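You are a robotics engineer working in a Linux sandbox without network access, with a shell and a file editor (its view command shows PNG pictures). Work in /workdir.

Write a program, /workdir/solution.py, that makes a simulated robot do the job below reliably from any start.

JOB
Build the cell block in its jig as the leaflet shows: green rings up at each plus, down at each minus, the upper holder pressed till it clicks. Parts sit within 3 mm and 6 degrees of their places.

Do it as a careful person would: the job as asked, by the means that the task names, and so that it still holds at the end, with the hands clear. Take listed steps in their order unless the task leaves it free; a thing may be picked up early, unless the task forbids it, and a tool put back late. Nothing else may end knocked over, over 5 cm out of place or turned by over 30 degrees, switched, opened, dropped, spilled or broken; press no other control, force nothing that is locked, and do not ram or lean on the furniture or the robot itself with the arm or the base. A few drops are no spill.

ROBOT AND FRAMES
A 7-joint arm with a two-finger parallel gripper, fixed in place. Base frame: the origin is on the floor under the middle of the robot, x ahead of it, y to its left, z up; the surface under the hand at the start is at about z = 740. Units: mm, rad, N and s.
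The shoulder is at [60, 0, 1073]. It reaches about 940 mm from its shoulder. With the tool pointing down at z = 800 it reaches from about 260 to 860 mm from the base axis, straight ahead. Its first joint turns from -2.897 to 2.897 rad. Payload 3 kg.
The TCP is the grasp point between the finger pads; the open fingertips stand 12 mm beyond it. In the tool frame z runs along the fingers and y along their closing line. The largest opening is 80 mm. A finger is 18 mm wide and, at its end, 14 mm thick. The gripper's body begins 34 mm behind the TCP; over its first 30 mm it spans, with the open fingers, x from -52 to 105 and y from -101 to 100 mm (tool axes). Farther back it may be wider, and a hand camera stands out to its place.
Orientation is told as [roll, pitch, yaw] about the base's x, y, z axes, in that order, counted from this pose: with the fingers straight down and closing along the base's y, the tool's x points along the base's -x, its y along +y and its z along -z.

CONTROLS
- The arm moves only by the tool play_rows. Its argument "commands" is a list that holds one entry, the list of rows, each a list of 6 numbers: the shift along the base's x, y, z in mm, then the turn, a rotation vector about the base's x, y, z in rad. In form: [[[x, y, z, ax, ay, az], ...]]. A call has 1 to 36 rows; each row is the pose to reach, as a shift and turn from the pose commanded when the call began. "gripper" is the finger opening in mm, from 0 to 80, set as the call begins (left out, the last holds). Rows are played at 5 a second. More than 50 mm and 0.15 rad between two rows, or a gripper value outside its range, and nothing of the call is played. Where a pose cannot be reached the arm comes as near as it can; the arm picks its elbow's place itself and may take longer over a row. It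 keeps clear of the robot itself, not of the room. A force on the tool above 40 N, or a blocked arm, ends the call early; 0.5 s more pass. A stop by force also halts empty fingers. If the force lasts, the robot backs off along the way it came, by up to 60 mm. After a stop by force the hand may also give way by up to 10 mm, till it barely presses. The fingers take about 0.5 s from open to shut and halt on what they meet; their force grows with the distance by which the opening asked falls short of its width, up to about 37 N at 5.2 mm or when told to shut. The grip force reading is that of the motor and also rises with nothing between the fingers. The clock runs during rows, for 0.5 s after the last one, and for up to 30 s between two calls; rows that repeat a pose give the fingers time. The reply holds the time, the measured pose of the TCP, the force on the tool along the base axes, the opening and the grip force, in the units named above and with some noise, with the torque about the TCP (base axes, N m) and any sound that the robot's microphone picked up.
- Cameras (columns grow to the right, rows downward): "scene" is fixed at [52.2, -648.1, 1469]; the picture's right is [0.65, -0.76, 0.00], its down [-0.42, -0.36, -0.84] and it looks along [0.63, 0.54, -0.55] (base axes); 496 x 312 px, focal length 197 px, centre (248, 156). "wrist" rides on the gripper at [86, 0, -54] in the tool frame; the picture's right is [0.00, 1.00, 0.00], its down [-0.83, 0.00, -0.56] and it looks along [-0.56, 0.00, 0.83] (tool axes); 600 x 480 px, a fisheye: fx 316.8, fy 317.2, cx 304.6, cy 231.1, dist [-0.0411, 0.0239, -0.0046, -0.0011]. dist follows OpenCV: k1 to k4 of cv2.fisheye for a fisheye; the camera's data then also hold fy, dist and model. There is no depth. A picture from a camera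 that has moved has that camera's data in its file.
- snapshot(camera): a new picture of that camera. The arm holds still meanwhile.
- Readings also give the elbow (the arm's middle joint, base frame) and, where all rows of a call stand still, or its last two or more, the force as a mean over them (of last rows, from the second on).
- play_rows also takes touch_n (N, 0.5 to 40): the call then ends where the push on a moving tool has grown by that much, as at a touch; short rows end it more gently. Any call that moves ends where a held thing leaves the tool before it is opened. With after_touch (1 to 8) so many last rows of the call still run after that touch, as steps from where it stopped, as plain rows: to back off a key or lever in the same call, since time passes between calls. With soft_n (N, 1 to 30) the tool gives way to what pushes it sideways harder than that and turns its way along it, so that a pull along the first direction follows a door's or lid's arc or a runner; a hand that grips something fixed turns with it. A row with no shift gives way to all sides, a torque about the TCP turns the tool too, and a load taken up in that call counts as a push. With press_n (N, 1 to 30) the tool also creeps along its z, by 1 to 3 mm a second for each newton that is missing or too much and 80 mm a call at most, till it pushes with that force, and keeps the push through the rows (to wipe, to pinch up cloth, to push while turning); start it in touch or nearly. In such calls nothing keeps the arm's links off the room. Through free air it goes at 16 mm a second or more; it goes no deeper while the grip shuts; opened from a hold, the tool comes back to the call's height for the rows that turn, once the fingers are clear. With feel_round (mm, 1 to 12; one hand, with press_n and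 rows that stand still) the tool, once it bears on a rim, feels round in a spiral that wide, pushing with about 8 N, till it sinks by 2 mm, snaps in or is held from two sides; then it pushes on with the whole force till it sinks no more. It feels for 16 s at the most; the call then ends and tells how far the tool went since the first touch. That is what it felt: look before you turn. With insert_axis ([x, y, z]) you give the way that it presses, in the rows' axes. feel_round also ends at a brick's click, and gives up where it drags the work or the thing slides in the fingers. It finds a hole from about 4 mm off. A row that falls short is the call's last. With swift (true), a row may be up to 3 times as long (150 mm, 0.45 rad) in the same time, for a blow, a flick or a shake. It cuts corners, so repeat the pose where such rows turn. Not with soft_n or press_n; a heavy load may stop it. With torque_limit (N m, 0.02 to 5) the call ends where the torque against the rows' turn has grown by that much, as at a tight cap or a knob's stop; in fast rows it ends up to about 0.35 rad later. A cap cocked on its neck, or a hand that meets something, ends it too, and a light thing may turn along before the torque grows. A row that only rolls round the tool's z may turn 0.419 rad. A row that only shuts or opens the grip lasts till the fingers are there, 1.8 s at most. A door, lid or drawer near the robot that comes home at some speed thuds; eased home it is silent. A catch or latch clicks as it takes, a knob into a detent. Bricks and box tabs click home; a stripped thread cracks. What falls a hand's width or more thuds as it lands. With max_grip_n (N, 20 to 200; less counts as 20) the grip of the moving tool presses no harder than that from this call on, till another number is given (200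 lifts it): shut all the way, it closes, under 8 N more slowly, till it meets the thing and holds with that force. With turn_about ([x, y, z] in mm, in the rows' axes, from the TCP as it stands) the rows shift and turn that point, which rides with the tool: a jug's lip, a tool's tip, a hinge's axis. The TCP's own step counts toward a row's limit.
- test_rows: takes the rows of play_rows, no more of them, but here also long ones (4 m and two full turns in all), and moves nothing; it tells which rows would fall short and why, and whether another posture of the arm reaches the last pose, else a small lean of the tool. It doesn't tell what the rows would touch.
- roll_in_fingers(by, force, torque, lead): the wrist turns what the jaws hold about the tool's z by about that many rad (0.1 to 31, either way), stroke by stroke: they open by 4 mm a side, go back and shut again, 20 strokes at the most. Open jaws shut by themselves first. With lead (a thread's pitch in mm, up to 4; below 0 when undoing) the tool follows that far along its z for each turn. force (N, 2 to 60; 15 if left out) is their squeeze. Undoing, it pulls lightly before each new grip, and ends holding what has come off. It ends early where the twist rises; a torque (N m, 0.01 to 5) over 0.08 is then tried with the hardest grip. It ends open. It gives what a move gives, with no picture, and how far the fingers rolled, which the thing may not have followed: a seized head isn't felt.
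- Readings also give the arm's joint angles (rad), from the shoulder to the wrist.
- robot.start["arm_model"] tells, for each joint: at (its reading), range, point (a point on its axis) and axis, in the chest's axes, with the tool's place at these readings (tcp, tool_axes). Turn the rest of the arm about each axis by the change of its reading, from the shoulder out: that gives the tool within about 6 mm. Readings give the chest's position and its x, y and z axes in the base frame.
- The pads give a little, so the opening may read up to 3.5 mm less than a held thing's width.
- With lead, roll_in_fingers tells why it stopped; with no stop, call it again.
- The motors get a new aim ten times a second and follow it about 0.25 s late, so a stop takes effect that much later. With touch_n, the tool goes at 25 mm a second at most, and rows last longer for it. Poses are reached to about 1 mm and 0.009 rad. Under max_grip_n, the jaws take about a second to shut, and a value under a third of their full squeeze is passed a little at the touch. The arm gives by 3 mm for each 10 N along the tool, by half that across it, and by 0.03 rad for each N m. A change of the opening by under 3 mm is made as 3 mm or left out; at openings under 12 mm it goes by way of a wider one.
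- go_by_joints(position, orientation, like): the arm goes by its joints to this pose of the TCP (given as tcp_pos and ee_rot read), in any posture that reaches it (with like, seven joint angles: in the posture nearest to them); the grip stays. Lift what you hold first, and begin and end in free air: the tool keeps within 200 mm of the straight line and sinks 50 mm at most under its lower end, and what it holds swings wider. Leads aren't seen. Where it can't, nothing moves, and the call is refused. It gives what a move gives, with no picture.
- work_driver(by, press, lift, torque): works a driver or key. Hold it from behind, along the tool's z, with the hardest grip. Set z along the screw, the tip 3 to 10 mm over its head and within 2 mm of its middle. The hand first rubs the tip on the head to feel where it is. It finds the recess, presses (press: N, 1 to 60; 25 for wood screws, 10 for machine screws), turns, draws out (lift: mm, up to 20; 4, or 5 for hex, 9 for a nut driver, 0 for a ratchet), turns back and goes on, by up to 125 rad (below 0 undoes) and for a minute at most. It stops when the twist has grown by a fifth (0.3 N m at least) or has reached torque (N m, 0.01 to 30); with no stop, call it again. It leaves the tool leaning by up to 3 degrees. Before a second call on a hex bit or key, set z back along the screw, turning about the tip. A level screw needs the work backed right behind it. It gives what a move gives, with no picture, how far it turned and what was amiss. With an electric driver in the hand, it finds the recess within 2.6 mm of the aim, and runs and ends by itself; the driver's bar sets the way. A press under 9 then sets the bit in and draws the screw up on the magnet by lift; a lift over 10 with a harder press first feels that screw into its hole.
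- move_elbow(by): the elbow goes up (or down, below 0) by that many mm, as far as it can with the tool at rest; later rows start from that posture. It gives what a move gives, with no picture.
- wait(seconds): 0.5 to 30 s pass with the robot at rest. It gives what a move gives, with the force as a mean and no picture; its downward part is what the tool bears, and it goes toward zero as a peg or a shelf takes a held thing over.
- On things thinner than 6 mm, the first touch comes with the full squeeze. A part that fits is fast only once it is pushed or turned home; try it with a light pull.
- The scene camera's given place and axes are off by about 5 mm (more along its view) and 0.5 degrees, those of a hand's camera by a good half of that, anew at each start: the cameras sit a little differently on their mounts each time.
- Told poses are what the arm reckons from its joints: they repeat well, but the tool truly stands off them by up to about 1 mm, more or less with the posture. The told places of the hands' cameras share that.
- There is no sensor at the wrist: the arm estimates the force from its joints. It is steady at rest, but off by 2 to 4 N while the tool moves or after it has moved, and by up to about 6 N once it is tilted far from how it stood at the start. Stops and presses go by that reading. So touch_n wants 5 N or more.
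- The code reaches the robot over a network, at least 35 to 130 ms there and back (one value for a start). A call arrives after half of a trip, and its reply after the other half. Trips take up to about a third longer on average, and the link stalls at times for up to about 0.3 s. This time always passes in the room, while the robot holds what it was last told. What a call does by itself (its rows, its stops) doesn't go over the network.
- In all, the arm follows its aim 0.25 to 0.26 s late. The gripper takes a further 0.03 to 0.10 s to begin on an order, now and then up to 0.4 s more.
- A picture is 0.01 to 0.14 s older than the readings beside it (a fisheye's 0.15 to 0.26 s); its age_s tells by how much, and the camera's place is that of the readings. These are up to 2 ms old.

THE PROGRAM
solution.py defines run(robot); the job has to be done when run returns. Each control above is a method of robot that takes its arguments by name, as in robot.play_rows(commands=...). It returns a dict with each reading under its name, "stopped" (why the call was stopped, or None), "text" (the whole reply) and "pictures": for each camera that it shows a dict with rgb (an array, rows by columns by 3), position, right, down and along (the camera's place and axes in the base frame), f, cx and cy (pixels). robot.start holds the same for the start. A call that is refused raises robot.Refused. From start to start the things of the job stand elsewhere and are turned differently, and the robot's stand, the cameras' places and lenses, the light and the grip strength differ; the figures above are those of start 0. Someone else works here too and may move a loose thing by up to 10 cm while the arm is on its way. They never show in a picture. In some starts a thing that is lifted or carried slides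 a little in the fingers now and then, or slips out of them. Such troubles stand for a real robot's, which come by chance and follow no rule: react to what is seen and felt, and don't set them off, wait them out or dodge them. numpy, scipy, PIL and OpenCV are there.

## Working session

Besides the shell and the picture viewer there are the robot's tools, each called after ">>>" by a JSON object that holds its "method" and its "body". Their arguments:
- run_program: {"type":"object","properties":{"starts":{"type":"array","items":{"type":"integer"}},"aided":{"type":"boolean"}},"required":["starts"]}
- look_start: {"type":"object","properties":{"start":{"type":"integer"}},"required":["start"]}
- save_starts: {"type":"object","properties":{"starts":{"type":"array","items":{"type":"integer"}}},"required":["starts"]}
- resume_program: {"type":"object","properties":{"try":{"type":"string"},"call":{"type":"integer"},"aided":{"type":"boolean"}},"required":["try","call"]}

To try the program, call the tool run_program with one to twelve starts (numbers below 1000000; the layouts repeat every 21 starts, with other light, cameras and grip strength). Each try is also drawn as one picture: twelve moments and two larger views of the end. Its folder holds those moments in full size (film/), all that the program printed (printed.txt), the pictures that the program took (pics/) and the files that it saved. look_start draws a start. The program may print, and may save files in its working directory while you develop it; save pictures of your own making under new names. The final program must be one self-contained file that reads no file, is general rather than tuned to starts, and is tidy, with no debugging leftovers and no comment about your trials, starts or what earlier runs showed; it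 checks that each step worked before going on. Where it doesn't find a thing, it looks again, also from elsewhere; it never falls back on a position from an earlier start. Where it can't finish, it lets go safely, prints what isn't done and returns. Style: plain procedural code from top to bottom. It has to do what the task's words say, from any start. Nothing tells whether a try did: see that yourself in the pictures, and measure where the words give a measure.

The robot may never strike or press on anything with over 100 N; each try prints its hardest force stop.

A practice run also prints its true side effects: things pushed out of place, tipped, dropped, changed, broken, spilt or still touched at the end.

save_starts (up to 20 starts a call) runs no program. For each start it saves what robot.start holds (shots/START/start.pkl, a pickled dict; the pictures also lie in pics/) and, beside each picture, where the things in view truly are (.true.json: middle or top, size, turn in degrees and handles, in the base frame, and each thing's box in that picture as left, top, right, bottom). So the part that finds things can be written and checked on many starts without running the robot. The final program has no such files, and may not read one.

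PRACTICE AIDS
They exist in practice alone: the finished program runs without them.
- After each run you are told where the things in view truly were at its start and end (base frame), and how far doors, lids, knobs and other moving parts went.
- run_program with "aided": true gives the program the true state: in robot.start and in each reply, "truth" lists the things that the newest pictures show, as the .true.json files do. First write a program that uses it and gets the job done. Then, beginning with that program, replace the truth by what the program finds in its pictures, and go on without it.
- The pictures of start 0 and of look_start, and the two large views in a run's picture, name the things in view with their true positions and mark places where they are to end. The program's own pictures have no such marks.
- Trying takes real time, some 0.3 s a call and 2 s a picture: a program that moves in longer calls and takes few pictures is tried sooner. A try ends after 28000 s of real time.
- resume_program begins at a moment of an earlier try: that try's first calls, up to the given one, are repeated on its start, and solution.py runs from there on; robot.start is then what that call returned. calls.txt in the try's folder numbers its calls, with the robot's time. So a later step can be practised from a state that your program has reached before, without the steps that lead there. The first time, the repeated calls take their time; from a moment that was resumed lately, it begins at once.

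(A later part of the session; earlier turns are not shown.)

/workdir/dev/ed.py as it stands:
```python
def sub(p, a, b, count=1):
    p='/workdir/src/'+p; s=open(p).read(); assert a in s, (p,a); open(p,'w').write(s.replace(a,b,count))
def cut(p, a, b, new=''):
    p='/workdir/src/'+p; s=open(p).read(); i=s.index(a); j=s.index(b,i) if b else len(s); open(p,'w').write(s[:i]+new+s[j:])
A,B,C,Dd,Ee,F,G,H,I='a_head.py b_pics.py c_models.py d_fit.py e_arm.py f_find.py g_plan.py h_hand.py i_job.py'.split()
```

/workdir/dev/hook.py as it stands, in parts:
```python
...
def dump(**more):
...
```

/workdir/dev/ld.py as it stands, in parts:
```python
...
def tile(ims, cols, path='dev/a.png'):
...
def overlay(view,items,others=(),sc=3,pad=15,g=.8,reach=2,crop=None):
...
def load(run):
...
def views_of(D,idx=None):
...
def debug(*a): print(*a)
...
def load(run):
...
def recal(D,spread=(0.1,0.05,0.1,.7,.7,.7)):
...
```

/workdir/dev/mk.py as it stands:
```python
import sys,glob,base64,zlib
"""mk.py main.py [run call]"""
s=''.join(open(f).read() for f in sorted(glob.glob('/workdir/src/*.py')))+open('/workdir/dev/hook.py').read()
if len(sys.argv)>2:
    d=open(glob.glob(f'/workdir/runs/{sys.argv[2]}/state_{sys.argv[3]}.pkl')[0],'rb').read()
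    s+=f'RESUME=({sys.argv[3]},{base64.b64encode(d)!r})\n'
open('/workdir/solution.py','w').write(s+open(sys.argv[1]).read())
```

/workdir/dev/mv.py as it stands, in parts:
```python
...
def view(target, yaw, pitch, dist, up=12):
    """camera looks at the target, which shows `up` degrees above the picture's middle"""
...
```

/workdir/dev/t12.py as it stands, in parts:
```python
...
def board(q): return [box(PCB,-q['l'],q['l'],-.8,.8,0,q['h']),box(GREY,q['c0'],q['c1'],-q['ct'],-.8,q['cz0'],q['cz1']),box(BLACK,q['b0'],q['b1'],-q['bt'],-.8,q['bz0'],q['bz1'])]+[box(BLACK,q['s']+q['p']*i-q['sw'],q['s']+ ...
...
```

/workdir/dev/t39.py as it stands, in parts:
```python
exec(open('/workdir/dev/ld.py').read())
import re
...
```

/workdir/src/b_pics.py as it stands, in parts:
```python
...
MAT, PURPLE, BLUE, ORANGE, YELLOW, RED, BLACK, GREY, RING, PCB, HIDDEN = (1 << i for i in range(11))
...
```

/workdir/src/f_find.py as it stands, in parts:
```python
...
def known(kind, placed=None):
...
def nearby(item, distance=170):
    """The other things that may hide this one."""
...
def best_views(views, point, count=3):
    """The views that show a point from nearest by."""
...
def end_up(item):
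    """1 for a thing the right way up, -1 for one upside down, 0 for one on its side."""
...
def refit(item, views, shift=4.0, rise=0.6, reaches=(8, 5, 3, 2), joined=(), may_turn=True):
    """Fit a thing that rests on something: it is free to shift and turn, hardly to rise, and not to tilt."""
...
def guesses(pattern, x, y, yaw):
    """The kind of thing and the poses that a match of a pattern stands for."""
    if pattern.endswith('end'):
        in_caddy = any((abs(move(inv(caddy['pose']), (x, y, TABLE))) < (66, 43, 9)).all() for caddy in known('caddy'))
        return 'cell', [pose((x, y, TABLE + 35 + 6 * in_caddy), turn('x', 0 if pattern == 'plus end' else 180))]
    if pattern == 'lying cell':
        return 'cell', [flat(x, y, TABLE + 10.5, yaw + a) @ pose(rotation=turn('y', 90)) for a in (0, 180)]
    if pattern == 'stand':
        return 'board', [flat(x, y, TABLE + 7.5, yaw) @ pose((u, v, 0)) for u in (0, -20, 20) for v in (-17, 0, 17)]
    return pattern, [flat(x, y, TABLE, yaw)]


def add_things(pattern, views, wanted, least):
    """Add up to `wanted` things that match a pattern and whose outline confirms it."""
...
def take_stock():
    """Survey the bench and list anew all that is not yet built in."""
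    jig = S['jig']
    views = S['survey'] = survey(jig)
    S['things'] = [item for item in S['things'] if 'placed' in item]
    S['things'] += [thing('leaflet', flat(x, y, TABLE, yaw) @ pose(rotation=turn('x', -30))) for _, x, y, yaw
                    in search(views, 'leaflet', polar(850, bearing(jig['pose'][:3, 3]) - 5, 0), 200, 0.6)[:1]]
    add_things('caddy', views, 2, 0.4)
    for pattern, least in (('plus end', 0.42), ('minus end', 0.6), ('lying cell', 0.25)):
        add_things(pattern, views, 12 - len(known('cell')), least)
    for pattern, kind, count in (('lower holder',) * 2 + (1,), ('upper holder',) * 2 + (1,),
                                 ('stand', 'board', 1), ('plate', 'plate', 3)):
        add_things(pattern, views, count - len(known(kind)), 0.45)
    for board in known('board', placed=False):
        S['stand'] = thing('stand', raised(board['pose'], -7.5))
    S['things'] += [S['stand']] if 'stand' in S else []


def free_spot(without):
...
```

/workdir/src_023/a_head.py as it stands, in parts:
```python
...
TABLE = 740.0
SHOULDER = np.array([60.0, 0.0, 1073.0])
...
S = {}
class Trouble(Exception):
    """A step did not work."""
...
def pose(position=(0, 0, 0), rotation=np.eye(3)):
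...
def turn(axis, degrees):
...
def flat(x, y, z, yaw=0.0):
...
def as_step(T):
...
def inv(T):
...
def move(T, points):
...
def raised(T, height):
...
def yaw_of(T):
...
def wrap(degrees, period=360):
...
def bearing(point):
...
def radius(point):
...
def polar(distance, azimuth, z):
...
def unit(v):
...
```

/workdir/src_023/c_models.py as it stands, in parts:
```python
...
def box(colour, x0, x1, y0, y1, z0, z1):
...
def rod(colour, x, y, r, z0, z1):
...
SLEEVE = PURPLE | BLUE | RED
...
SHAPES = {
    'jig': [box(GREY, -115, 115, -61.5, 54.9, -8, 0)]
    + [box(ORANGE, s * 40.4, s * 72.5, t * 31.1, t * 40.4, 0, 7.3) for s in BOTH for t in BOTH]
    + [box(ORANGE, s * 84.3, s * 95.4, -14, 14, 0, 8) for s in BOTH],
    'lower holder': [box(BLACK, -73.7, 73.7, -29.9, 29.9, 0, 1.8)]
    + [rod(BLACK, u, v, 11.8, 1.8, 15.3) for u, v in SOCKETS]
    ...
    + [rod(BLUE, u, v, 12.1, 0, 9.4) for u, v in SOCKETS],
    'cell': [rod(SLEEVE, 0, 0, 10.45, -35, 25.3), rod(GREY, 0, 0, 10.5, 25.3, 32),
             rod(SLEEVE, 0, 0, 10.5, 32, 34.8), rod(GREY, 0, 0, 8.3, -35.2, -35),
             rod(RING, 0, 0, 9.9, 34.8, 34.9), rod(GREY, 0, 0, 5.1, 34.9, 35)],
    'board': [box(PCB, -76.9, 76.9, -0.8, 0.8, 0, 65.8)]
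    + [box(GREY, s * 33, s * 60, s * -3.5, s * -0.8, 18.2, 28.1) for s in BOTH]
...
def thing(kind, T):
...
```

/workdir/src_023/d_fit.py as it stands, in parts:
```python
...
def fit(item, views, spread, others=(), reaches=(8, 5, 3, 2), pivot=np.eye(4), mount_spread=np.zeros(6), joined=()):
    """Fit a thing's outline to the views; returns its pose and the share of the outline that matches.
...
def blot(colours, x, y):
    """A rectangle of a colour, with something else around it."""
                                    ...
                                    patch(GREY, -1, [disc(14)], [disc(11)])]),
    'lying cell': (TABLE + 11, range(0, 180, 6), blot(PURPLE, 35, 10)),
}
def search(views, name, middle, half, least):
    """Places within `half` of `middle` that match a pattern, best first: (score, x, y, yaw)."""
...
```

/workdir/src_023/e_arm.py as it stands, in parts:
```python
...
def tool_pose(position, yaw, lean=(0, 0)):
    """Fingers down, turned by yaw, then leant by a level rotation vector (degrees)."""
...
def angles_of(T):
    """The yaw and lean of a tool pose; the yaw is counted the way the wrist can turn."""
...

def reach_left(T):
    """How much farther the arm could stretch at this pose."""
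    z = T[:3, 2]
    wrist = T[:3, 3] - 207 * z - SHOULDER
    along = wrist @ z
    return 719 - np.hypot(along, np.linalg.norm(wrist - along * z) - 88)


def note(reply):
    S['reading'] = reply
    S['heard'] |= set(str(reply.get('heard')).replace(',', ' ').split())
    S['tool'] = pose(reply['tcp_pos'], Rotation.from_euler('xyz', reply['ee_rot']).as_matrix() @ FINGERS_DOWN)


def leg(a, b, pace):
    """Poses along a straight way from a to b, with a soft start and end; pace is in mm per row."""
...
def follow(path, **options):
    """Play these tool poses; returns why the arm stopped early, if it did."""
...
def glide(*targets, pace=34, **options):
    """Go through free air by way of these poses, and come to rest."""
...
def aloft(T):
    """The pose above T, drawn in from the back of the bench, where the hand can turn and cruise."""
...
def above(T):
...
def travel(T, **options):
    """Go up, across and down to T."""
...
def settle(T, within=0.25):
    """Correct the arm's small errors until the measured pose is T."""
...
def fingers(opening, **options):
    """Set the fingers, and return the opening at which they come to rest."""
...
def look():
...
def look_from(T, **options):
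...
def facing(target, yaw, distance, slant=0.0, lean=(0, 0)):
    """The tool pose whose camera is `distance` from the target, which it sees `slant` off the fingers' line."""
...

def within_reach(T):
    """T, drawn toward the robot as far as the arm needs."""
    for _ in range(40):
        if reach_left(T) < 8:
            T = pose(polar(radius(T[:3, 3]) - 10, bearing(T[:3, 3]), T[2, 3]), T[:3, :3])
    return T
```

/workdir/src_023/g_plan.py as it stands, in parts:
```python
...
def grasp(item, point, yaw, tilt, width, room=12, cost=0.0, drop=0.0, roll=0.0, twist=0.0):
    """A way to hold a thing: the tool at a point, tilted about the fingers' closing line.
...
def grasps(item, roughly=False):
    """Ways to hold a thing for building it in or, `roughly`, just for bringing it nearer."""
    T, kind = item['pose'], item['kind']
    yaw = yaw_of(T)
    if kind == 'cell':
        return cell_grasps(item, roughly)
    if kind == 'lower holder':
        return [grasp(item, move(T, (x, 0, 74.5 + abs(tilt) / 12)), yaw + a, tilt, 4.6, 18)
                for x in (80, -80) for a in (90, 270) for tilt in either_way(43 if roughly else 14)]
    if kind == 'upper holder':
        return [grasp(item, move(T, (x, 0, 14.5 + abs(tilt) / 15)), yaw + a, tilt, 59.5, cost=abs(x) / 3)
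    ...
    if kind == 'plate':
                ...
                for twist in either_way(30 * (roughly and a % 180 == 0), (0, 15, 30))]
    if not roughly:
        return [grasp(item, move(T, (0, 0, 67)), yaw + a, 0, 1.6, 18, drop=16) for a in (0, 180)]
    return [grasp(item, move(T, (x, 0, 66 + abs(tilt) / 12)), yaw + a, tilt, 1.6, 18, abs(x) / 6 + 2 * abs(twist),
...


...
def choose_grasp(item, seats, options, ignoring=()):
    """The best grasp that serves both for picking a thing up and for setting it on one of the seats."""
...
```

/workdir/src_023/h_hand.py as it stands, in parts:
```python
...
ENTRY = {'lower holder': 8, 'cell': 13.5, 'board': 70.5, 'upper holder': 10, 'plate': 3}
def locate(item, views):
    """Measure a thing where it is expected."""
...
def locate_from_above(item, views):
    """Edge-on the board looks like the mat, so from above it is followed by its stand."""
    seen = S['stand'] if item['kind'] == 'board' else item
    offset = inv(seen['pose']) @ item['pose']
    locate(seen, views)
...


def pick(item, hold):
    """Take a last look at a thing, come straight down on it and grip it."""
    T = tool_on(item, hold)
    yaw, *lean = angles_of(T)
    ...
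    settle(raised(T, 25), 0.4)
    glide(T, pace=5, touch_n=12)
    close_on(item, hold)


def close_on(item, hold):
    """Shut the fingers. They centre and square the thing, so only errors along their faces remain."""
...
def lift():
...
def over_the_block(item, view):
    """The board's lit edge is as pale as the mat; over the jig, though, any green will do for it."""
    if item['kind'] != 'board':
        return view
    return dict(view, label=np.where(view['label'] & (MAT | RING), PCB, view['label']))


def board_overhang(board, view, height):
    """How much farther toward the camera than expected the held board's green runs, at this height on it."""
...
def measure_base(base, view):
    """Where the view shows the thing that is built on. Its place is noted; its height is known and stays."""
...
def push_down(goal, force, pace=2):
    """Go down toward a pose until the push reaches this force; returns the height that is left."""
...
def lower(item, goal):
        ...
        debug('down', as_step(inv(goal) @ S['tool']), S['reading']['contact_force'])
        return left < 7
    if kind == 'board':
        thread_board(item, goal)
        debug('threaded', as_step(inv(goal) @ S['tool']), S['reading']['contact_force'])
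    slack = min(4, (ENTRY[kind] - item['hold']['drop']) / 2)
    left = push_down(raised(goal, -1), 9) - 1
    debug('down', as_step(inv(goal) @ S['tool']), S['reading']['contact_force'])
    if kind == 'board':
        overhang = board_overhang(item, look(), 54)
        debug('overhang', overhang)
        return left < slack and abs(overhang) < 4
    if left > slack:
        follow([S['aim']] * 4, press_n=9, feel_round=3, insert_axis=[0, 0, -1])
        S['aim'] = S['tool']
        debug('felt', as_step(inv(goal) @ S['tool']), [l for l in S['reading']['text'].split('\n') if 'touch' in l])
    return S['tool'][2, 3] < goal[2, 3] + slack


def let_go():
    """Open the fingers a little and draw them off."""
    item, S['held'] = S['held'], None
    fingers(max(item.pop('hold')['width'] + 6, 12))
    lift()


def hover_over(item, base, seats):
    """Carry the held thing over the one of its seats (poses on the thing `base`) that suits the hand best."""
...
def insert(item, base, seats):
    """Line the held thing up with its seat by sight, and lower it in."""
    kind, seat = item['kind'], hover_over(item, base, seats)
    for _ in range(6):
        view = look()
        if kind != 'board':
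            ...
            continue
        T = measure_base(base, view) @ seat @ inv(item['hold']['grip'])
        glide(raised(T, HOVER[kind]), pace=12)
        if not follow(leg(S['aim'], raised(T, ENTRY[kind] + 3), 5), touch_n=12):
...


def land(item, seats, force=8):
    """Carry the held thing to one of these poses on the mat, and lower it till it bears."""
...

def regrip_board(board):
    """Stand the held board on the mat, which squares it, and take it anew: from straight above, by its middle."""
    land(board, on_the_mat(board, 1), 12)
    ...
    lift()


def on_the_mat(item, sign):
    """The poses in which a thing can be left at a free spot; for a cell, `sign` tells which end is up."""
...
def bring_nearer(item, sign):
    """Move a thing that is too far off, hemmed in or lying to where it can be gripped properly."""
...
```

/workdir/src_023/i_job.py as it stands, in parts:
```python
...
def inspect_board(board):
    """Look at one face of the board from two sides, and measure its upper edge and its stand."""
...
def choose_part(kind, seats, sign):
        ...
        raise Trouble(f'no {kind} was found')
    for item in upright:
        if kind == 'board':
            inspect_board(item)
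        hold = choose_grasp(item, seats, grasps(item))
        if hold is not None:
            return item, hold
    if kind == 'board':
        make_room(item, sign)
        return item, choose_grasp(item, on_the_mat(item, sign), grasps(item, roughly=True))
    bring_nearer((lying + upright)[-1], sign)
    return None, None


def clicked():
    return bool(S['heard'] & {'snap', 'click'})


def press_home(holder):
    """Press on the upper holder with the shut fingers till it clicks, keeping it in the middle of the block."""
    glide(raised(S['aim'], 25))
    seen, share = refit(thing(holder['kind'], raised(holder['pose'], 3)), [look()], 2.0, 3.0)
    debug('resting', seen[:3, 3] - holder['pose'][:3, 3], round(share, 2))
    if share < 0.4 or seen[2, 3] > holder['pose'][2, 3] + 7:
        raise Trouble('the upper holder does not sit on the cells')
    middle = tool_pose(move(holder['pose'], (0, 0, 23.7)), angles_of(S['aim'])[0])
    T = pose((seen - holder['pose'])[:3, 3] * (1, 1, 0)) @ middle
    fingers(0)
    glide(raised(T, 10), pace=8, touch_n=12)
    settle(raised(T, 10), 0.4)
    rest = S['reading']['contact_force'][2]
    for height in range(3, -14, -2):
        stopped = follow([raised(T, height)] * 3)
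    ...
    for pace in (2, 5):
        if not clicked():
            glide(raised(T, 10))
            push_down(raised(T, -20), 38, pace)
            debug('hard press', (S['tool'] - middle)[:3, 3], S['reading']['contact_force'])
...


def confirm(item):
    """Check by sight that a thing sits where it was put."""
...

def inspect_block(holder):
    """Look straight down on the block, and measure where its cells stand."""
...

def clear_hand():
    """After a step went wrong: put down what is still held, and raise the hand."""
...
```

```bash
cd /workdir && for d in runs/023_start* runs/021* runs/022* runs/020_start0 runs/020_start16; do echo "== $d"; awk '/STEP upper/{f=1} /STEP nickel/{f=0} f' $d/full.txt | grep -E "\] (grip|base|down|resting|settled)|upper holder:" | cut -c1-105 | sed 's/^\[[0-9]* p[0-9]*\] //' | head -6 | tr '\n' ';' | sed 's/  */ /g' | cut -c1-420; echo; done
```

```text
== runs/023_start10
base [-0. 0.12 0.6 0. 0. -0.02] 0.77;grip [-0.16 0.34 0.35 0.26 0.25 0.09] [0.94, 0.86, 0.8, 0.8, 0.8, 0.8, 0.02, 0.8, 0.8, 0.8;base [ 0. 0.06 0.77 0. 0. -0. ] 0.8;settled [ 0.03 -0.05 0.09 0.21 -0.09 -0.14] [-0.1, -0.4, 0.8];down [ 0.02 -0.52 -4.91 0.09 -0.09 -0.14] [-1.1, -1.0, 2.8];resting [1.47 0.63 5.8 ] 0.93;

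== runs/023_start11

== runs/023_start12
base [-0.02 0.25 0.21 0. 0. 0.13] 0.74;grip [-0.08 0.47 0.62 -0.06 0.25 -0.03] [0.94, 0.88, 0.82, 0.82, 0.82, 0.82, 0.08, 0.82, 0.8;base [-0.31 -0.17 0.46 0. 0. 0. ] 0.75;settled [ 0.01 -0. -0.08 0.05 -0.03 -0.22] [1.3, -0.6, 1.6];down [-0.01 -0.51 -4.08 0.22 -0.15 -0.22] [0.1, -0.6, 3.4];resting [1.16 1.25 4.37] 0.94;

== runs/023_start13
base [ 0.29 0.26 1. 0. 0. -0.02] 0.76;grip [-0.14 0.03 0.52 -0.14 -0.02 -0.2 ] [0.98, 0.9, 0.84, 0.86, 0.86, 0.86, 0.84, 0.84, 0.84;base [-0.39 -0.37 0.88 0. 0. -0. ] 1.0;settled [ 0.13 0.66 -0.34 -0.28 0.21 -0.15] [-1.0, -0.9, 0.6];down [ 2.02 -0.66 -3.45 -0.23 -0.02 0.01] [-0.3, 0.1, 1.1];resting [0.72 0.65 5.01] 0.96;

== runs/023_start14
base [ 0.34 -0.12 1.22 0. 0. 0.03] 0.8;grip [-0.41 1.07 0.66 -0.45 0.27 -0.23] [0.92, 0.87, 0.81, 0.81, 0.81, 0.8, 0.29, 0.8, 0.81;base [-0.03 -0.26 1.22 0. 0. 0. ] 0.84;settled [-0.02 0.1 -0.36 0.06 -0.01 0.04] [-1.7, 2.0, -1.4];down [-0.62 0.1 -0.26 0.06 -0.01 -0.08] [-2.2, 0.6, 2.6];

== runs/023_start18
base [0.06 0.16 0.43 0. 0. 0.01] 0.73;grip [-0.79 0.23 0.79 -0.17 3.94 -0.11] [0.68, 0.83, 0.77, 0.77, 0.77, 0.58, -0.12, 0.77, 0.;upper holder: the upper holder is not where it was;base [-0.06 0.05 0.45 0. 0. 0.01] 0.72;grip [-0.61 0.28 1. 0.31 0.1 -0.21] [0.97, 0.91, 0.85, 0.85, 0.85, 0.85, 0.85, 0.85, 0.;base [ 0.18 -0.24 -0.07 0. 0. -0. ] 0.71;

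== runs/023_start3
base [-0.71 -0.23 0.85 0. 0. -0.01] 0.76;grip [ 0.19 0.96 0.41 -0.24 0.65 0.58] [0.87, 0.81, 0.75, 0.75, 0.75, 0.16, -0.12, 0.75, 0.;grip [ 0.59 0.92 0.61 -0.04 0.34 0.04] [0.95, 0.89, 0.83, 0.83, 0.83, 0.78, 0.38, 0.83, 0.8;base [ 0.01 -0.03 0.17 0. 0. 0. ] 0.85;settled [-0.03 -0.46 0.05 -0.15 0.11 0.23] [-0.7, -0.4, 2.1];down [ 0.65 -1.17 -4.55 0.19 -0.18 -0.17] [0.1, -0.3, 3.5];

== runs/023_start4

== runs/023_start5

== runs/023_start7
base [-0.21 0. 0.63 0. 0. 0.04] 0.7;grip [-0.77 -0.06 1.24 0.01 0.27 0.26] [0.93, 0.88, 0.82, 0.82, 0.82, 0.82, 0.82, 0.57, 0.;base [ 0.36 -0.15 0.05 0. 0. -0. ] 0.82;settled [ 0.47 0.85 0.32 0.18 -0.31 -0.27] [-0.1, -0.8, -1.3];down [-1.36 0.05 -4.36 0.41 -0.25 -0.27] [-0.6, -0.6, 1.3];resting [0.44 0.18 5.26] 0.98;

== runs/023_start8
base [ 0.21 0.23 0.95 0. 0. -0.2 ] 0.78;grip [ 0.02 -1.03 0.56 -0.1 0.38 0.19] [0.95, 0.89, 0.83, 0.83, 0.83, 0.35, 0.83, 0.83, 0.8;base [ 0.41 -0.38 0.73 0. 0. 0. ] 0.81;settled [ 0.14 0.29 0.24 -0.27 -0.02 -0.22] [0.1, -0.1, -1.7];down [-0.9 -1.02 -6.46 0.07 0.15 0.06] [-0.8, 3.2, 2.6];resting [-1.07 -0.23 7.2 ] 0.76;

== runs/023_start9
base [-0.1 0.01 0.79 0. 0. -0.02] 0.76;grip [ 0.04 0.08 1.29 0.09 0.24 -0.07] [0.94, 0.84, 0.78, 0.78, 0.78, 0.78, 0.78, 0.78, 0.7;base [-0.09 0.92 -0.05 0. 0. -0. ] 0.79;settled [ 0.3 -0.09 0.09 0.21 0.06 0.22] [0.1, -0.1, 0.3];down [-0.2 -0.39 0.09 0.21 0.06 0.22] [-0.5, -0.9, 5.2];

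== runs/021_start1
base [0.16 0.04 0.73 0. 0. 0.04] 0.77;grip [-1.1 -0.41 0.19 0.57 0.08 -0.33] [0.89, 0.84, 0.78, 0.8, 0.8, 0.8, 0.01, 0.8, 0.8, 0.;base [-0.02 0.01 0.67 0. 0. 0. ] 0.84;settled [ 0.26 0.45 0.62 -0. -0.33 -0.01] [0.1, 0.5, 1.1];down [-1.46 -0.84 -9.7 0.74 0.36 -0.18] [-0.7, 1.1, 3.7];grip [-0.29 -0.04 2.44 -0.17 1.95 0.31] [0.72, 0.86, 0.79, 0.8, 0.8, 0.8, 0.16, 0.79, 0.8, 0;

== runs/022_start2
base [0.18 0.14 0.98 0. 0. 0.03] 0.77;upper holder: the upper holder is not where it was;base [-0.23 -0.19 1.22 0. 0. 0.04] 0.79;grip [ 0.31 -0.22 1.94 -0.19 0.29 -0.09] [0.95, 0.89, 0.83, 0.83, 0.83, 0.83, 0.83, 0.83, 0.8;base [ 0. 0.39 0.17 0. 0. -0. ] 0.68;settled [ 0.33 -0.06 0.2 0.04 -0.06 -0.35] [-0.9, -0.3, -0.8];

== runs/020_start0
base [-0.23 0.2 0.67 0. 0. 0.02] 0.77;grip [-0.34 0.81 0.3 -0. 0.31 -0.08] [0.93, 0.86, 0.8, 0.8, 0.8, 0.8, 0.8, 0.65, 0.8, 0.8;base [-0.17 -0.11 0.19 0. 0. 0. ] 0.75;settled [ 0.26 0.31 -0.09 -0.12 -0.09 -0.1 ] [0.7, -0.3, 2.8];down [-0.16 -0.09 -4.28 0.11 -0.21 -0.16] [-0.8, -1.3, 3.5];resting [1.07 1.06 4.73] 0.92;

== runs/020_start16
base [-0.24 -0.06 0.95 0. 0. 0.03] 0.74;grip [ 0.17 0.92 1. -0.33 0.31 0.03] [0.93, 0.87, 0.81, 0.81, 0.81, 0.81, 0.0, 0.82, 0.81;base [0.02 0.09 0.66 0. 0. 0. ] 0.84;settled [-0.6 -0.19 -0.32 -0.33 0.08 -0.08] [-1.8, -1.6, 0.8];down [-0.3 -0.29 -0.12 -0.22 -0.04 -0.08] [-2.6, -2.7, 8.8];
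```

```bash
cd /workdir && cat > dev/m_reach.py <<'E'
def run(robot):
    S.update(robot=robot, held=None, heard=set()); note(robot.start); S['aim']=S['tool']
    glide(tool_pose(polar(560,10,930),40))
    rng=np.random.default_rng(1); out=[]
    for k in range(420):
        r=rng.uniform(330,760); z=rng.choice([760,810,850]); lean=rng.uniform(15,55) if k<340 else rng.uniform(55,78); d=rng.uniform(0,360)
        if k>=340: r=rng.uniform(500,680); z=850
        T=tool_pose(polar(r,10,z),10+rng.uniform(-105,195),lean*np.array([np.cos(np.radians(d)),np.sin(np.radians(d))]))
        path=[S['aim']]
        for U in (aloft(T),above(T),T): path+=leg(path[-1],U,34)
        path=path[1:]; idx=np.unique(np.linspace(0,len(path)-1,min(36,len(path))).astype(int)); path=[path[i] for i in idx]
        rows=[[float(x) for x in np.r_[U[:3,3]-S['aim'][:3,3],Rotation.from_matrix(U[:3,:3]@S['aim'][:3,:3].T).as_rotvec()]] for U in path]
        try: rep=robot.test_rows(commands=[rows]); out.append((T,path,{a:b for a,b in rep.items() if a!='pictures'}))
        except robot.Refused as e: out.append((T,path,{'text':'REFUSED '+str(e)}))
    pickle.dump(out,open('reach.pkl','wb')); print(out[0][2])
E
python dev/mk.py dev/m_reach.py
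```

```text
(no output)
```

>>> {"method": "run_program", "body": {"starts": [0]}}

```text
start 0: the program ran to its end; ended at 35 s after 421 calls; force stops 0; side effects: none; picture: runs/024_start0/film.png
truly, at the start (base frame, mm): black lower holder middle [749.0, 282.0, 776.0], turned 16.0 degrees; green sensing board middle [703.0, 608.0, 781.0], turned -15.0 degrees; banded cell middle [726.0, -148.0, 781.0], turned 20.0 degrees; banded cell middle [644.0, -8.0, 775.0], turned 143.0 degrees; banded cell middle [726.0, -194.0, 781.0], turned 114.0 degrees; banded cell middle [680.0, -194.0, 781.0], turned 67.0 degrees; banded cell middle [833.0, 10.0, 775.0], turned -86.0 degrees; banded cell middle [572.0, 315.0, 775.0], turned -113.0 degrees; banded cell middle [680.0, -102.0, 781.0], turned -121.0 degrees; banded cell middle [789.0, 387.0, 781.0], turned -152.0 degrees; banded cell middle [776.0, 431.0, 781.0], turned 114.0 degrees; banded cell middle [654.0, 520.0, 775.0], turned -4.0 degrees; banded cell middle [732.0, 418.0, 781.0], turned 67.0 degrees; banded cell middle [763.0, 475.0, 781.0], turned 20.0 degrees; tabbed nickel plate middle [602.0, -401.0, 750.0], turned -99.0 degrees; tabbed nickel plate middle [547.0, -166.0, 750.0], turned 130.0 degrees
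truly, at the end (base frame, mm): black lower holder middle [749.0, 282.0, 776.0], turned 16.0 degrees; green sensing board middle [703.0, 608.0, 781.0], turned -15.0 degrees; banded cell middle [726.0, -148.0, 781.0], turned 20.0 degrees; banded cell middle [644.0, -8.0, 775.0], turned 143.0 degrees; banded cell middle [726.0, -194.0, 781.0], turned 114.0 degrees; banded cell middle [680.0, -194.0, 781.0], turned 67.0 degrees; banded cell middle [833.0, 10.0, 775.0], turned -86.0 degrees; banded cell middle [572.0, 315.0, 775.0], turned -113.0 degrees; banded cell middle [680.0, -102.0, 781.0], turned -121.0 degrees; banded cell middle [789.0, 387.0, 781.0], turned -152.0 degrees; banded cell middle [776.0, 431.0, 781.0], turned 114.0 degrees; banded cell middle [654.0, 520.0, 775.0], turned -4.0 degrees; banded cell middle [732.0, 418.0, 781.0], turned 67.0 degrees; banded cell middle [763.0, 475.0, 781.0], turned 20.0 degrees; tabbed nickel plate middle [602.0, -401.0, 750.0], turned -99.0 degrees; tabbed nickel plate middle [547.0, -166.0, 750.0], turned 130.0 degrees
{'stopped': None, 'text': 'every row is in reach', 'every row is in reach': ''}
```

```bash
cd /workdir && cat > dev/t40.py <<'E'
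exec(open('/workdir/dev/ld.py').read())
import re,collections
O=pickle.load(open('runs/024_start0/reach.pkl','rb'))
print(collections.Counter(re.sub(r'[-\d.]+','#',o[2]['text'])[:230] for o in O).most_common(12))
def arm(T):
    z=T[:3,2]; F=T[:3,3]-207*z-SHOULDER; f=unit(F)
    for _ in range(4):
        W=F-88*unit(f-(f@z)*z); Dd=np.linalg.norm(W); w=W/Dd
        side=unit(np.cross((0,0,1),w)); down=np.cross(side,w)
        a=np.arccos(np.clip((392.8**2+Dd**2-326.6**2)/(2*392.8*Dd),-1,1))+np.radians(12.1)
        f=w*np.cos(a)+down*np.sin(a)
    inw=np.cross(side,f)
    return Dd,np.degrees(np.arccos(f@z)),np.degrees(np.arctan2(z@side,z@inw))
rows=[]
for T,path,rep in O:
    A=np.array([arm(U) for U in path]); ok='every row' in rep['text']
    rows.append([ok,min(reach_left(U) for U in path),A[:,0].min(),A[:,1].min(),abs(A[:,2]).max(),angles_of(T)[0]-10,np.hypot(*angles_of(T)[1:]),radius(T[:3,3]),np.degrees(np.arctan2(T[1,2],T[0,2]))-10])
R=np.array(rows); m=R[:,1]>8; print(m.sum(),R[m,0].sum(),R[~m,0].sum())
for k in np.flatnonzero(m&(R[:,0]==0)): print(R[k].round(),O[k][2]['text'][:70])
E
python dev/t40.py | cut -c1-1800 | head -70
```

```text
[('every row is in reach', 376), ('would fall short: row #, #, #, #, #, # (row #: the arm is stretched; short by # mm and # rad; no clear posture reaches the last pose from here; it does with the tool turned by [#, #, #] rad about the base axes)', 7), ('would fall short: row #, #, #, #, #, #, #, # (row #: the arm is stretched; short by # mm and # rad; no clear posture reaches the last pose from here; it does with the tool turned by [#, #, #] rad about the base axes)', 5), ('would fall short: row #, #, #, #, # (row #: the arm is stretched; short by # mm and # rad; no clear posture reaches the last pose from here; it does with the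 tool turned by [#, #, #] rad about the base axes)', 4), ('would fall short: row #, #, #, #, #, #, #, #, # (row #: the arm is stretched; short by # mm and # rad; no clear posture reaches the last pose from here)', 3), ('would fall short: row #, #, #, # (row #: the arm is stretched; short by # mm and # rad; no clear posture reaches the last pose from here; it does with the tool turned by [#, #, #] rad about the base axes)', 3), ('would fall short: row #, #, #, #, #, #, #, #, #, # (row #: the arm is stretched; short by # mm and # rad; no clear posture reaches the last pose from here)', 2), ('would fall short: row # (row #: joint #, # at its end (# is at the shoulder); short by # mm and # rad; no clear posture reaches the last pose from here; it does with the tool turned by [#, #, #] rad about the base axes)', 1), ("would fall short: row #, #, #, #, #, # (row #: the arm would meet the robot's body; short by # mm and # rad; no clear posture reaches the last pose from here; it does with the tool turned by [#, #, #] rad about the base axes)", 1), ("would fall short: row #, # (row #: the arm would meet the robot's body; short by # mm and # rad; no clear
377 367.0 9.0
[  0. 247. 403.   2. 178. 132.  54. 578.  -1.] would fall short: row 33 (row 33: joint 5, 7 at its end (1 is at the s
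[  0. 260. 255.   8. 167.  -4.  54. 370.  -9.] would fall short: row 15, 16, 18, 19, 20, 21 (row 15: the arm would me
[  0. 251. 251.   4. 175. 170.  47. 344.   3.] would fall short: row 35, 36 (row 35: the arm would meet the robot's b
[  0. 266. 225.   7. 173.  11.  52. 334.   5.] would fall short: row 15, 16, 17, 18 (row 15: joint 4, 5 at its end (1
[  0. 255. 251.   7. 171. 107.  44. 332.  -7.] would fall short: row 25, 26, 27 (row 25: the arm would meet the robot
[  0. 251. 224.  13. 134. 153.  42. 331.  32.] would fall short: row 25, 26, 27, 28, 29, 30, 31, 32, 33 (row 25: join
[  0. 248. 432.   7. 166.  -6.  78. 652.  -9.] would fall short: row 18, 19, 20, 21, 22, 23 (row 18: joint 5, 7 at it
[  0. 248. 423.   6. 171. -52.  72. 625.   6.] would fall short: row 26, 27, 28, 29, 30 (row 26: joint 5 at its end (
[  0. 249. 373.   4. 175. -74.  70. 538.   3.] would fall short: row 28, 29, 30, 31, 32, 33, 34 (row 28: joint 5 at i
[  0. 252. 424.   7. 167.  20.  73. 629.  -8.] would fall short: row 16, 17, 18 (row 16: joint 5, 7 at its end (1 is 
```

```bash
cd /workdir && cat >> dev/t40.py <<'E'
print('----')
def bend(T):
    z=T[:3,2]; wrist=T[:3,3]-207*z-SHOULDER
    out=unit(wrist*(1,1,0)); lean=np.degrees(np.arctan2(z@out,-z[2]))
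    return lean,np.hypot(*wrist[:2]),wrist[2]
Q=np.array([bend(o[0])+bend(aloft(o[0])) for o in O])
ok=R[:,0]==1
for k in np.argsort(-(Q[:,0]-Q[:,1]/7))[:40]:
    if m[k]: print(int(ok[k]),Q[k,:3].round(),R[k,2:6].round(),(Q[k,0]-Q[k,1]/7).round())
T=tool_pose((495,72,759),182.3,(1.5,-37)); print(bend(T),arm(T)); 
S['mount']=load('023_start4')['mount']; U=facing(T[:3,3],182.3,150,8,(1.5,-37)); print(U[:3,3],bend(U),arm(U),arm(above(U)))
E
python dev/t40.py | sed -n '/----/,$p'
```

```text
----
0 [  52.  172. -186.] [225.   7. 173.  11.] 27.0
0 [  52.  207. -190.] [255.   8. 167.  -4.] 23.0
0 [  70.  344. -154.] [373.   4. 175. -74.] 21.0
0 [  47.  192. -123.] [251.   4. 175. 170.] 20.0
1 [  50.  216. -103.] [248.  10. 150. 155.] 19.0
1 [  64.  332. -135.] [365.   8. 163.   5.] 17.0
0 [  43.  190. -164.] [251.   7. 171. 107.] 16.0
0 [  77.  453. -179.] [432.   7. 166.  -6.] 13.0
0 [  72.  430. -158.] [423.   6. 171. -52.] 10.0
0 [  72.  435. -161.] [424.   7. 167.  20.] 10.0
1 [  52.  299. -138.] [348.   7. 166.   8.] 9.0
1 [  47.  269. -141.] [291.  12. 144. 157.] 9.0
1 [  64.  409. -138.] [420.  10. 154. 143.] 6.0
1 [  47.  296. -174.] [347.   8. 164. -67.] 4.0
1 [  60.  391. -158.] [380.  20. 124.  71.] 4.0
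1 [  61.  413. -150.] [408.  18. 129.  43.] 2.0
1 [  59.  406. -119.] [415.   8. 160. 109.] 1.0
1 [  53.  376. -190.] [403.   7. 166.  33.] -1.0
1 [  47.  334. -194.] [346.  14. 140. -88.] -1.0
0 [  30.  224. -110.] [224.  13. 134. 153.] -2.0
1 [  39.  288. -128.] [297.  14. 134. 158.] -2.0
1 [  60.  433. -125.] [428.  11. 150.  -6.] -2.0
1 [  51.  378. -117.] [384.  15. 131. 138.] -3.0
0 [  54.  411. -191.] [403.   2. 178. 132.] -5.0
1 [  60.  466. -154.] [442.  21. 123. 178.] -7.0
1 [ 32. 269. -48.] [309.   7. 143. -35.] -7.0
1 [  51.  412. -134.] [405.   3. 175. -69.] -7.0
1 [ 37. 313. -58.] [341.   4. 170. -19.] -8.0
1 [ 27. 244. -39.] [269.   6. 107. -57.] -8.0
1 [  61.  490. -126.] [445.   9. 154. 129.] -9.0
1 [  59.  482. -125.] [444.  12. 146.  -3.] -9.0
1 [  44.  377. -135.] [388.  14. 134. -39.] -10.0
1 [  58.  503. -159.] [453.  25. 115. 127.] -14.0
1 [  37.  354. -120.] [358.  16. 128. 173.] -14.0
1 [ 24. 280. -36.] [282.   6.  67.   3.] -16.0
1 [  47.  442. -178.] [425.  10. 151.  76.] -16.0
1 [  41.  400. -166.] [404.  11. 145. -31.] -16.0
1 [  56.  506. -116.] [452.  12. 140. -35.] -16.0
1 [  47.  445. -148.] [419.  26. 110.  -1.] -17.0
1 [  44.  435. -115.] [421.  22. 116. 119.] -19.0
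(np.float64(36.62226556495309), np.float64(317.5762326074525), np.float64(-148.74855467947532)) (np.float64(397.5618918429326), np.float64(22.08434833019977), np.float64(-168.6988406540119))
[385.7   66.99 796.23] (np.float64(36.106198687627106), np.float64(210.45606785760833), np.float64(-111.52281699547757)) (np.float64(283.76643212917867), np.float64(26.19375922938992), np.float64(-166.5152590239256)) (np.float64(288.849968946932), np.float64(10.689617755033725), np.float64(-91.21533120645016))
```

```bash
cd /workdir && python - <<'E'
exec(open('/workdir/dev/ed.py').read())
# reach
cut(Ee,'def reach_left(T):','def note(reply):','''def reach_left(T):
    """How far the wrist is from the limits of its reach. Near the robot, the tool cannot lean far outward."""
    z = T[:3, 2]
    wrist = T[:3, 3] - 207 * z - SHOULDER
    along, outward = wrist @ z, np.degrees(np.arctan2(z[:2] @ unit(wrist[:2]), -z[2]))
    return min(719 - np.hypot(along, np.linalg.norm(wrist - along * z) - 88),
               np.linalg.norm(wrist[:2]) - max(220, 7 * outward + 95))


''')
cut(Ee,'\n\ndef within_reach(T):',None,'''
def within_reach(T):
    """T, drawn toward the middle of the bench as far as the arm needs."""
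    for _ in range(40):
        if reach_left(T) < 8:
            p = T[:3, 3]
            T = pose(polar(radius(p) + 10 * np.sign(600 - radius(p)), bearing(p), p[2]), T[:3, :3])
    return T
''')
# flat board
sub(C,"'board': [box(PCB, -76.9","'board': [box(PCB | RING, -76.9")
sub(Dd,"""    'lying cell': (""","""    'lying board': (TABLE + 4, range(0, 180, 4), blot(PCB | RING, 77, 33)),
    'lying cell': (""")
sub(F,"""    if pattern == 'stand':
""","""    if pattern == 'lying board':
        return 'board', [flat(x, y, TABLE + 3, yaw + a) @ pose((0, 33, 0), turn('x', 90)) for a in (0, 180)]
    if pattern == 'stand':
""")
sub(F,"""    for board in known('board', placed=False):
        S['stand'] = thing('stand', raised(board['pose'], -7.5))
    S['things'] += [S['stand']] if 'stand' in S else []
""","""    for board in known('board', placed=False):
        S['stand'] = thing('stand', raised(board['pose'], -7.5))
    S['things'] += [S['stand']] if 'stand' in S else []
    add_things('lying board', views, 1 - len(known('board')), 0.3)
""")
sub(G,"""    if not roughly:
        return [grasp(item, move(T, (0, 0, 67))""","""    if not end_up(item):
        return [grasp(item, np.r_[move(T, (x, 0, 33))[:2], TABLE + 12.5 + 2.8 * np.sin(np.radians(abs(tilt) * 3.5))],
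                      yaw + a, tilt, 65.8, 14, abs(x) / 4 + abs(tilt) / 2, twist=twist)
                for x in either_way(60, (0, 20, 40, 60)) for a in (0, 180) for tilt in either_way(37)
                for twist in either_way(12, (0, 12))]
    if not roughly:
        return [grasp(item, move(T, (0, 0, 67))""")
E
python - <<'E'
import numpy as np
for t in (0,7,14,22,30,37): a=np.radians(t); print(t,round(12*np.cos(a)+9*np.sin(a),2))
E
cd /workdir; cat > dev/t41.py <<'E'
exec(open('/workdir/dev/ld.py').read())
ims=[]
for r in ('023_start5','023_start11'):
    D=load(r); n=len(D['pics']); V=views_of(D,range(n-8,n)); S['things']=D['things']; S['jig']=known('jig')[0]
    print(search(V,'lying board',polar(600,5,0),640,0.2))
    _,x,y,yaw=search(V,'lying board',polar(600,5,0),640,0.2)[0]
    k,P=guesses('lying board',x,y,yaw); W=best_views(V,P[0][:3,3])
    for T in P:
        T,sh=refit(thing(k,T),W); print(move(T,(0,0,33)),yaw_of(T),sh)
        T2,sh=fit(thing(k,T),W,[3,3,3,5,5,5],pivot=pose((0,0,33))); print('   ',move(T2,(0,0,33)),np.degrees(T2[2,:3]),sh)
        ims.append(overlay(W[0],[thing(k,T)],sc=2.5))
tile(ims,4)
E
python dev/t41.py
```

```text
0 12.0
7 13.01
14 13.82
22 14.5
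30 14.89
37 15.0
[(np.float64(0.7470172643661499), np.float64(522.6704381909545), np.float64(471.2470649845021), np.float64(40.0))]
[525.47 472.86 742.68] 39.15180312914295 0.6942307692307692
    [525.46 472.96 742.7 ] [-0.12 57.27  1.56] 0.6921606118546845
[525.14 472.82 742.64] -140.83639762914834 0.39768339768339767
    [524.89 472.79 742.44] [-0.95 57.27 -1.49] 0.40384615384615385
[(np.float64(0.7842735052108765), np.float64(508.67043819095454), np.float64(355.2470649845021), np.float64(80.0))]
[508.43 355.08 743.55] 79.49557875065172 0.744927536231884
    [508.45 355.35 743.28] [-0.76 57.25  2.03] 0.7456647398843931
[508.22 355.49 742.85] -100.56802248275147 0.5
    [508.26 355.65 742.81] [ 0.65 57.24 -2.48] 0.5057142857142857
```

View /workdir/dev/a.png

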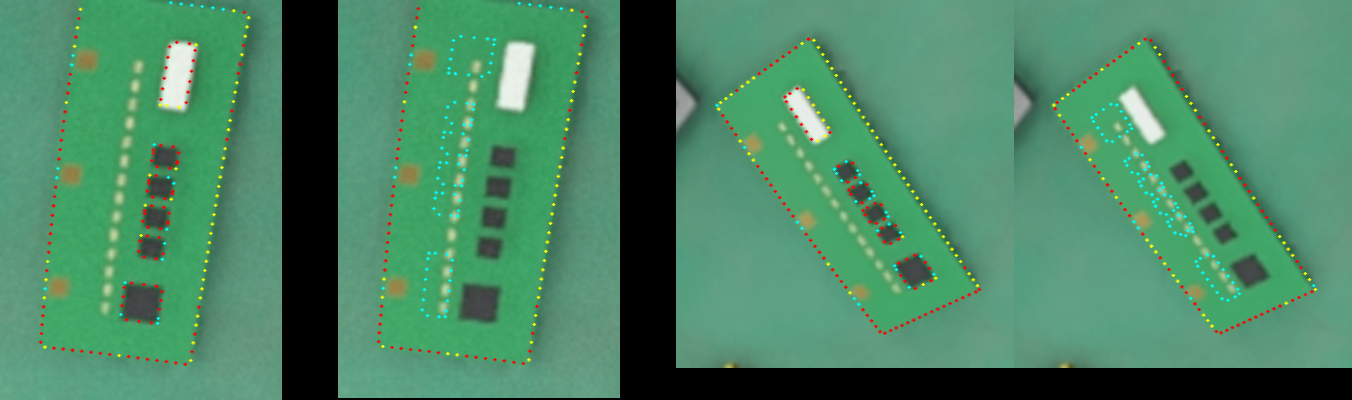

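```bash
cd /workdir && cat > dev/t42.py <<'E'
exec(open('/workdir/dev/ld.py').read())
import re
from multiprocessing import Pool
def shapes(r,h):
    return [rod(SLEEVE, 0, 0, r-.05, -h, 25.3), rod(GREY, 0, 0, r, 25.3, 32), rod(SLEEVE, 0, 0, r, 32, h-.2), rod(GREY, 0, 0, 8.3, -h-.2, -h), rod(RING, 0, 0, 9.9, h-.2, h-.1), rod(GREY, 0, 0, 5.1, h-.1, h)]
VAR=[(10.5,35,0),(10.35,35,0),(10.5,35,.6),(10.5,35,-.6)]
def one(r):
    D=load(r[5:]); recal(D); kind=None; rows=[]
    for l in open(r+'/full.txt'):
        m=re.search(r'\] PART (\w+)',l)
        if m: kind=m.group(1)
        m=re.search(r'p(\d+)\] base ',l)
        if m and kind=='cell':
            pic=int(m.group(1)); v=views_of(D,[pic])[0]; S['things']=D['pics'][pic]['things']
            it=[t for t in S['things'] if 'hold' in t and 'placed' not in t][0]; P=v['tool']@it['hold']['grip']; it['pose']=P
            end=np.array([0,0,-35.*end_up(it)]); row=[end_up(it)]
            for rr,h,dz in VAR:
                SHAPES['cell']=shapes(rr,h); it['pose']=raised(P,dz)
                T,s1=fit(it,[v],[0.2,1,.3,.6,.2,.6],nearby(it),(5,3,2),inv(it['hold']['grip']))
                row+=[*((move(T,end)-move(it['pose'],end))@v['tool'][:3,:3])[[0,2]],s1]
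            rows.append(row)
    return np.array(rows)
if __name__=='__main__':
    out=Pool(2).map(one,sorted(glob.glob('runs/023_start*')))
    R=np.vstack(out)
    for sg in (1,-1): print(sg,np.median(R[R[:,0]==sg,1:],0),R[R[:,0]==sg,1::3].std(0))
    print(np.array([np.median(o[:,1::3],0) for o in out]).std(0))
E
python dev/t42.py
```

```text
1 [-0.48  0.01  0.7  -0.25 -0.07  0.71 -0.44  0.53  0.69 -0.53 -0.53  0.69] [0.38 0.38 0.36 0.41]
-1 [-0.38 -0.19  0.68 -0.17 -0.26  0.67 -0.3   0.25  0.68 -0.46 -0.69  0.68] [0.36 0.37 0.38 0.35]
[0.19 0.18 0.19 0.19]
```

```bash
cd /workdir && python - <<'E'
exec(open('/workdir/dev/ed.py').read())
sub(C,"""[rod(SLEEVE, 0, 0, 10.45, -35, 25.3), rod(GREY, 0, 0, 10.5, 25.3, 32),
             rod(SLEEVE, 0, 0, 10.5, 32, 34.8),""","""[rod(SLEEVE, 0, 0, 10.25, -35, 25.3), rod(GREY, 0, 0, 10.3, 25.3, 32),
             rod(SLEEVE, 0, 0, 10.3, 32, 34.8),""")
sub(G,"""        return [grasp(item, np.r_[move(T, (x, 0, 33))[:2], TABLE + 12.5 + 2.8 * np.sin(np.radians(abs(tilt) * 3.5))],
                      yaw + a, tilt, 65.8, 14, abs(x) / 4 + abs(tilt) / 2, twist=twist)
""","""        return [grasp(item, np.r_[move(T, (x, 0, 33))[:2], TABLE + 12.5 + min(3, abs(tilt) / 6)], yaw + a, tilt,
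                      65.8, 14, abs(x) / 4 + abs(tilt) / 2, twist=twist)
""")
sub(H,"""    seen = S['stand'] if item['kind'] == 'board' else item
""","""    seen = S['stand'] if item['kind'] == 'board' and end_up(item) else item
""")
sub(H,"""    glide(T, pace=5, touch_n=12)
    close_on(item, hold)
""","""    if item['kind'] == 'board' and not end_up(item):
        push_down(raised(T, -3), 6)
    else:
        glide(T, pace=5, touch_n=12)
    close_on(item, hold)
""")
sub(H,"""    if item['kind'] != 'board':
        return view
    return dict(view, label=np.where(view['label'] & (MAT | RING), PCB, view['label']))""","""    if item['kind'] != 'board':
        return view
    return dict(view, label=np.where(view['label'] == MAT, PCB, view['label']))""")
cut(H,"    slack = min(4,","def let_go","""    left = push_down(raised(goal, -1), 9) - 1
    debug('down', as_step(inv(goal) @ S['tool']), S['reading']['contact_force'])
    if kind == 'board':
        overhang = board_overhang(item, look(), 54)
        debug('overhang', overhang)
        return left < 4 and abs(overhang) < 4
    # A cell that is held by its very end would swing in the fingers if it felt round for the socket.
    if item['hold']['drop']:
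        return left < 1.2
    slack = min(4, ENTRY[kind] / 2)
    if left > slack:
        follow([S['aim']] * 4, press_n=9, feel_round=3, insert_axis=[0, 0, -1])
        S['aim'] = S['tool']
        debug('felt', as_step(inv(goal) @ S['tool']), [l for l in S['reading']['text'].split('\\n') if 'touch' in l])
    return S['tool'][2, 3] < goal[2, 3] + slack


""")
sub(H,"        return left < 7\n","        return left < 6\n")
sub(H,'''    """Line the held thing up with its seat by sight, and lower it in."""
    kind, seat = item['kind'], hover_over(item, base, seats)
    for _ in range(6):
''','''    """Line the held thing up with its seat by sight, and lower it in; where it catches, try a little to the side."""
    kind, seat = item['kind'], hover_over(item, base, seats)
    for aside in ((0, 0), (0, 0), (0.9, 0), (-0.9, 0), (0, 0.9), (0, -0.9), (0.7, 0.7), (-0.7, -0.7)):
''')
sub(H,"""        T = measure_base(base, view) @ seat @ inv(item['hold']['grip'])
""","""        T = measure_base(base, view) @ pose((*aside, 0)) @ seat @ inv(item['hold']['grip'])
""")
sub(H,'''def regrip_board(board):
''','''def across_the_block():
    """The poses in which the board lies flat on the cells and juts out over an end of the block."""
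    block = known('lower holder', placed=True)[0]['pose']
    return [block @ flat(0, 0, 0, yaw) @ flat(37, 0, 75.5, 90) @ pose(rotation=turn('x', 90)) for yaw in (0, 180)]


def take_by_its_faces(board):
    """Lay the board, pinched by its edges, across the block; then scoop it up from the side by its upper edge."""
    land(board, across_the_block())
    let_go()
    glide(raised(S['aim'], 50))
    locate(board, [look()])
    tipped = board['pose'] @ pose(rotation=turn('x', -25))
    hold = min((grasp(thing('board', np.eye(4)), (0, 0, 58), yaw, 0, 1.6) for yaw in (0, 180)),
               key=lambda hold: abs(angles_of(tipped @ inv(hold['grip']))[0] - 45))
    T = tipped @ inv(hold['grip'])
    travel(T @ pose((0, 0, -45)), gripper=70.0)
    settle(S['aim'], 0.5)
    glide(T, pace=5, touch_n=12)
    for opening in (55, 40, 25, 12):
        fingers(opening)
    close_on(board, hold)
    lift()


def regrip_board(board):
''')
cut(I,"    for item in upright:\n","def clicked","""    for item in upright:
        if kind == 'board':
            inspect_board(item)
        hold = choose_grasp(item, seats, grasps(item))
        if hold is not None:
            return item, hold
    item = (lying + upright)[-1]
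    if kind == 'board':
        return item, choose_grasp(item, on_the_mat(item, 1) if upright else across_the_block(), grasps(item, True))
    bring_nearer(item, sign)
    return None, None


""")
cut(I,"def press_home(holder):","    middle = tool_pose(move(holder","""def press_home(holder):
    \"\"\"Press on the upper holder with the shut fingers, keeping it in the middle of the block, till it clicks.

    If it does not, its pose is left as it was seen, so that it can be taken off again.
    \"\"\"
    glide(raised(S['aim'], 25))
    seen, share = refit(thing(holder['kind'], raised(holder['pose'], 4)), [look()], 2.0, 3.0)
    debug('resting', seen[:3, 3] - holder['pose'][:3, 3], round(share, 2))
    if share < 0.4:
        raise Trouble('the upper holder does not sit on the cells')
    if seen[2, 3] > holder['pose'][2, 3] + 8.5:
        holder['pose'] = seen
        return
""")
sub(I,"""    if not clicked():
        raise Trouble('the upper holder did not click')
""","""    if not clicked():
        holder['pose'] = seen
""")
cut(I,"def confirm(item):","def inspect_block","""def sits(item, views):
    \"\"\"Whether the views show a thing where it belongs. If so, it counts as built in.\"\"\"
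    T, share = refit(item, [over_the_block(item, view) for view in views], rise=2.0)
    off = T[:3, 3] - item['pose'][:3, 3]
    debug('placed', off, as_step(inv(item['pose']) @ T)[3:], round(share, 2))
    if share > 0.4 and np.linalg.norm(off[:2]) < 3 and abs(off[2]) < 4:
        item['placed'] = True
        if item['kind'].endswith('holder'):
            yaw = yaw_of(S['jig']['pose'])
            item['pose'] = flat(*T[:2, 3], item['pose'][2, 3], yaw + wrap(yaw_of(T) - yaw, 180))
    return 'placed' in item


def confirm(item):
    \"\"\"Check by sight, if need be from several sides, that a thing sits where it was put.\"\"\"
    glide(raised(S['aim'], 25))
    views, middle = [look()], item['pose'][:3, 3]
    for yaw in (60, -30):
        if sits(item, views):
            return
        views.append(look_from(facing(middle, bearing(middle) + yaw, 220, 20)))
    if not sits(item, views):
        raise Trouble(f"the {item['kind']} does not sit in its place")


""")
cut(I,"    pick(item, hold)\n    lift()\n    if kind == 'board' and not","def clear_hand","""    for _ in range(3):
        pick(item, hold)
        lift()
        if kind == 'board' and not end_up(item):
            take_by_its_faces(item)
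        if kind == 'board' and not hold['drop']:
            regrip_board(item)
        S['heard'] = set()
        insert(item, base, seats)
        let_go()
        if kind == 'upper holder' and not clicked():
            press_home(item)
        if kind != 'upper holder' or clicked():
            return confirm(item)
        print('The upper holder has not clicked; it is taken off and set on again.')
    raise Trouble('the upper holder does not click')


""")
E
grep -n "end_up(item)" src/*.py | cut -c1-150
```

```text
src/f_find.py:80:def end_up(item):
src/f_find.py:87:    spin = 0 if not may_turn or (item['kind'] == 'cell' and end_up(item)) else shift
src/g_plan.py:98:    if not end_up(item):
src/h_hand.py:21:    seen = S['stand'] if item['kind'] == 'board' and end_up(item) else item
src/h_hand.py:46:    if item['kind'] == 'board' and not end_up(item):
src/h_hand.py:304:    if end_up(item) == 0 and choose_grasp(item, on_the_mat(item, sign), grasps(item, roughly=True)) is None:
src/i_job.py:35:    upright = [item for item in parts if end_up(item) == sign]
src/i_job.py:36:    lying = [item for item in parts if end_up(item) == 0]
src/i_job.py:141:        if kind == 'board' and not end_up(item):
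src/i_job.py:163:            land(item, on_the_mat(item, end_up(item)))
```

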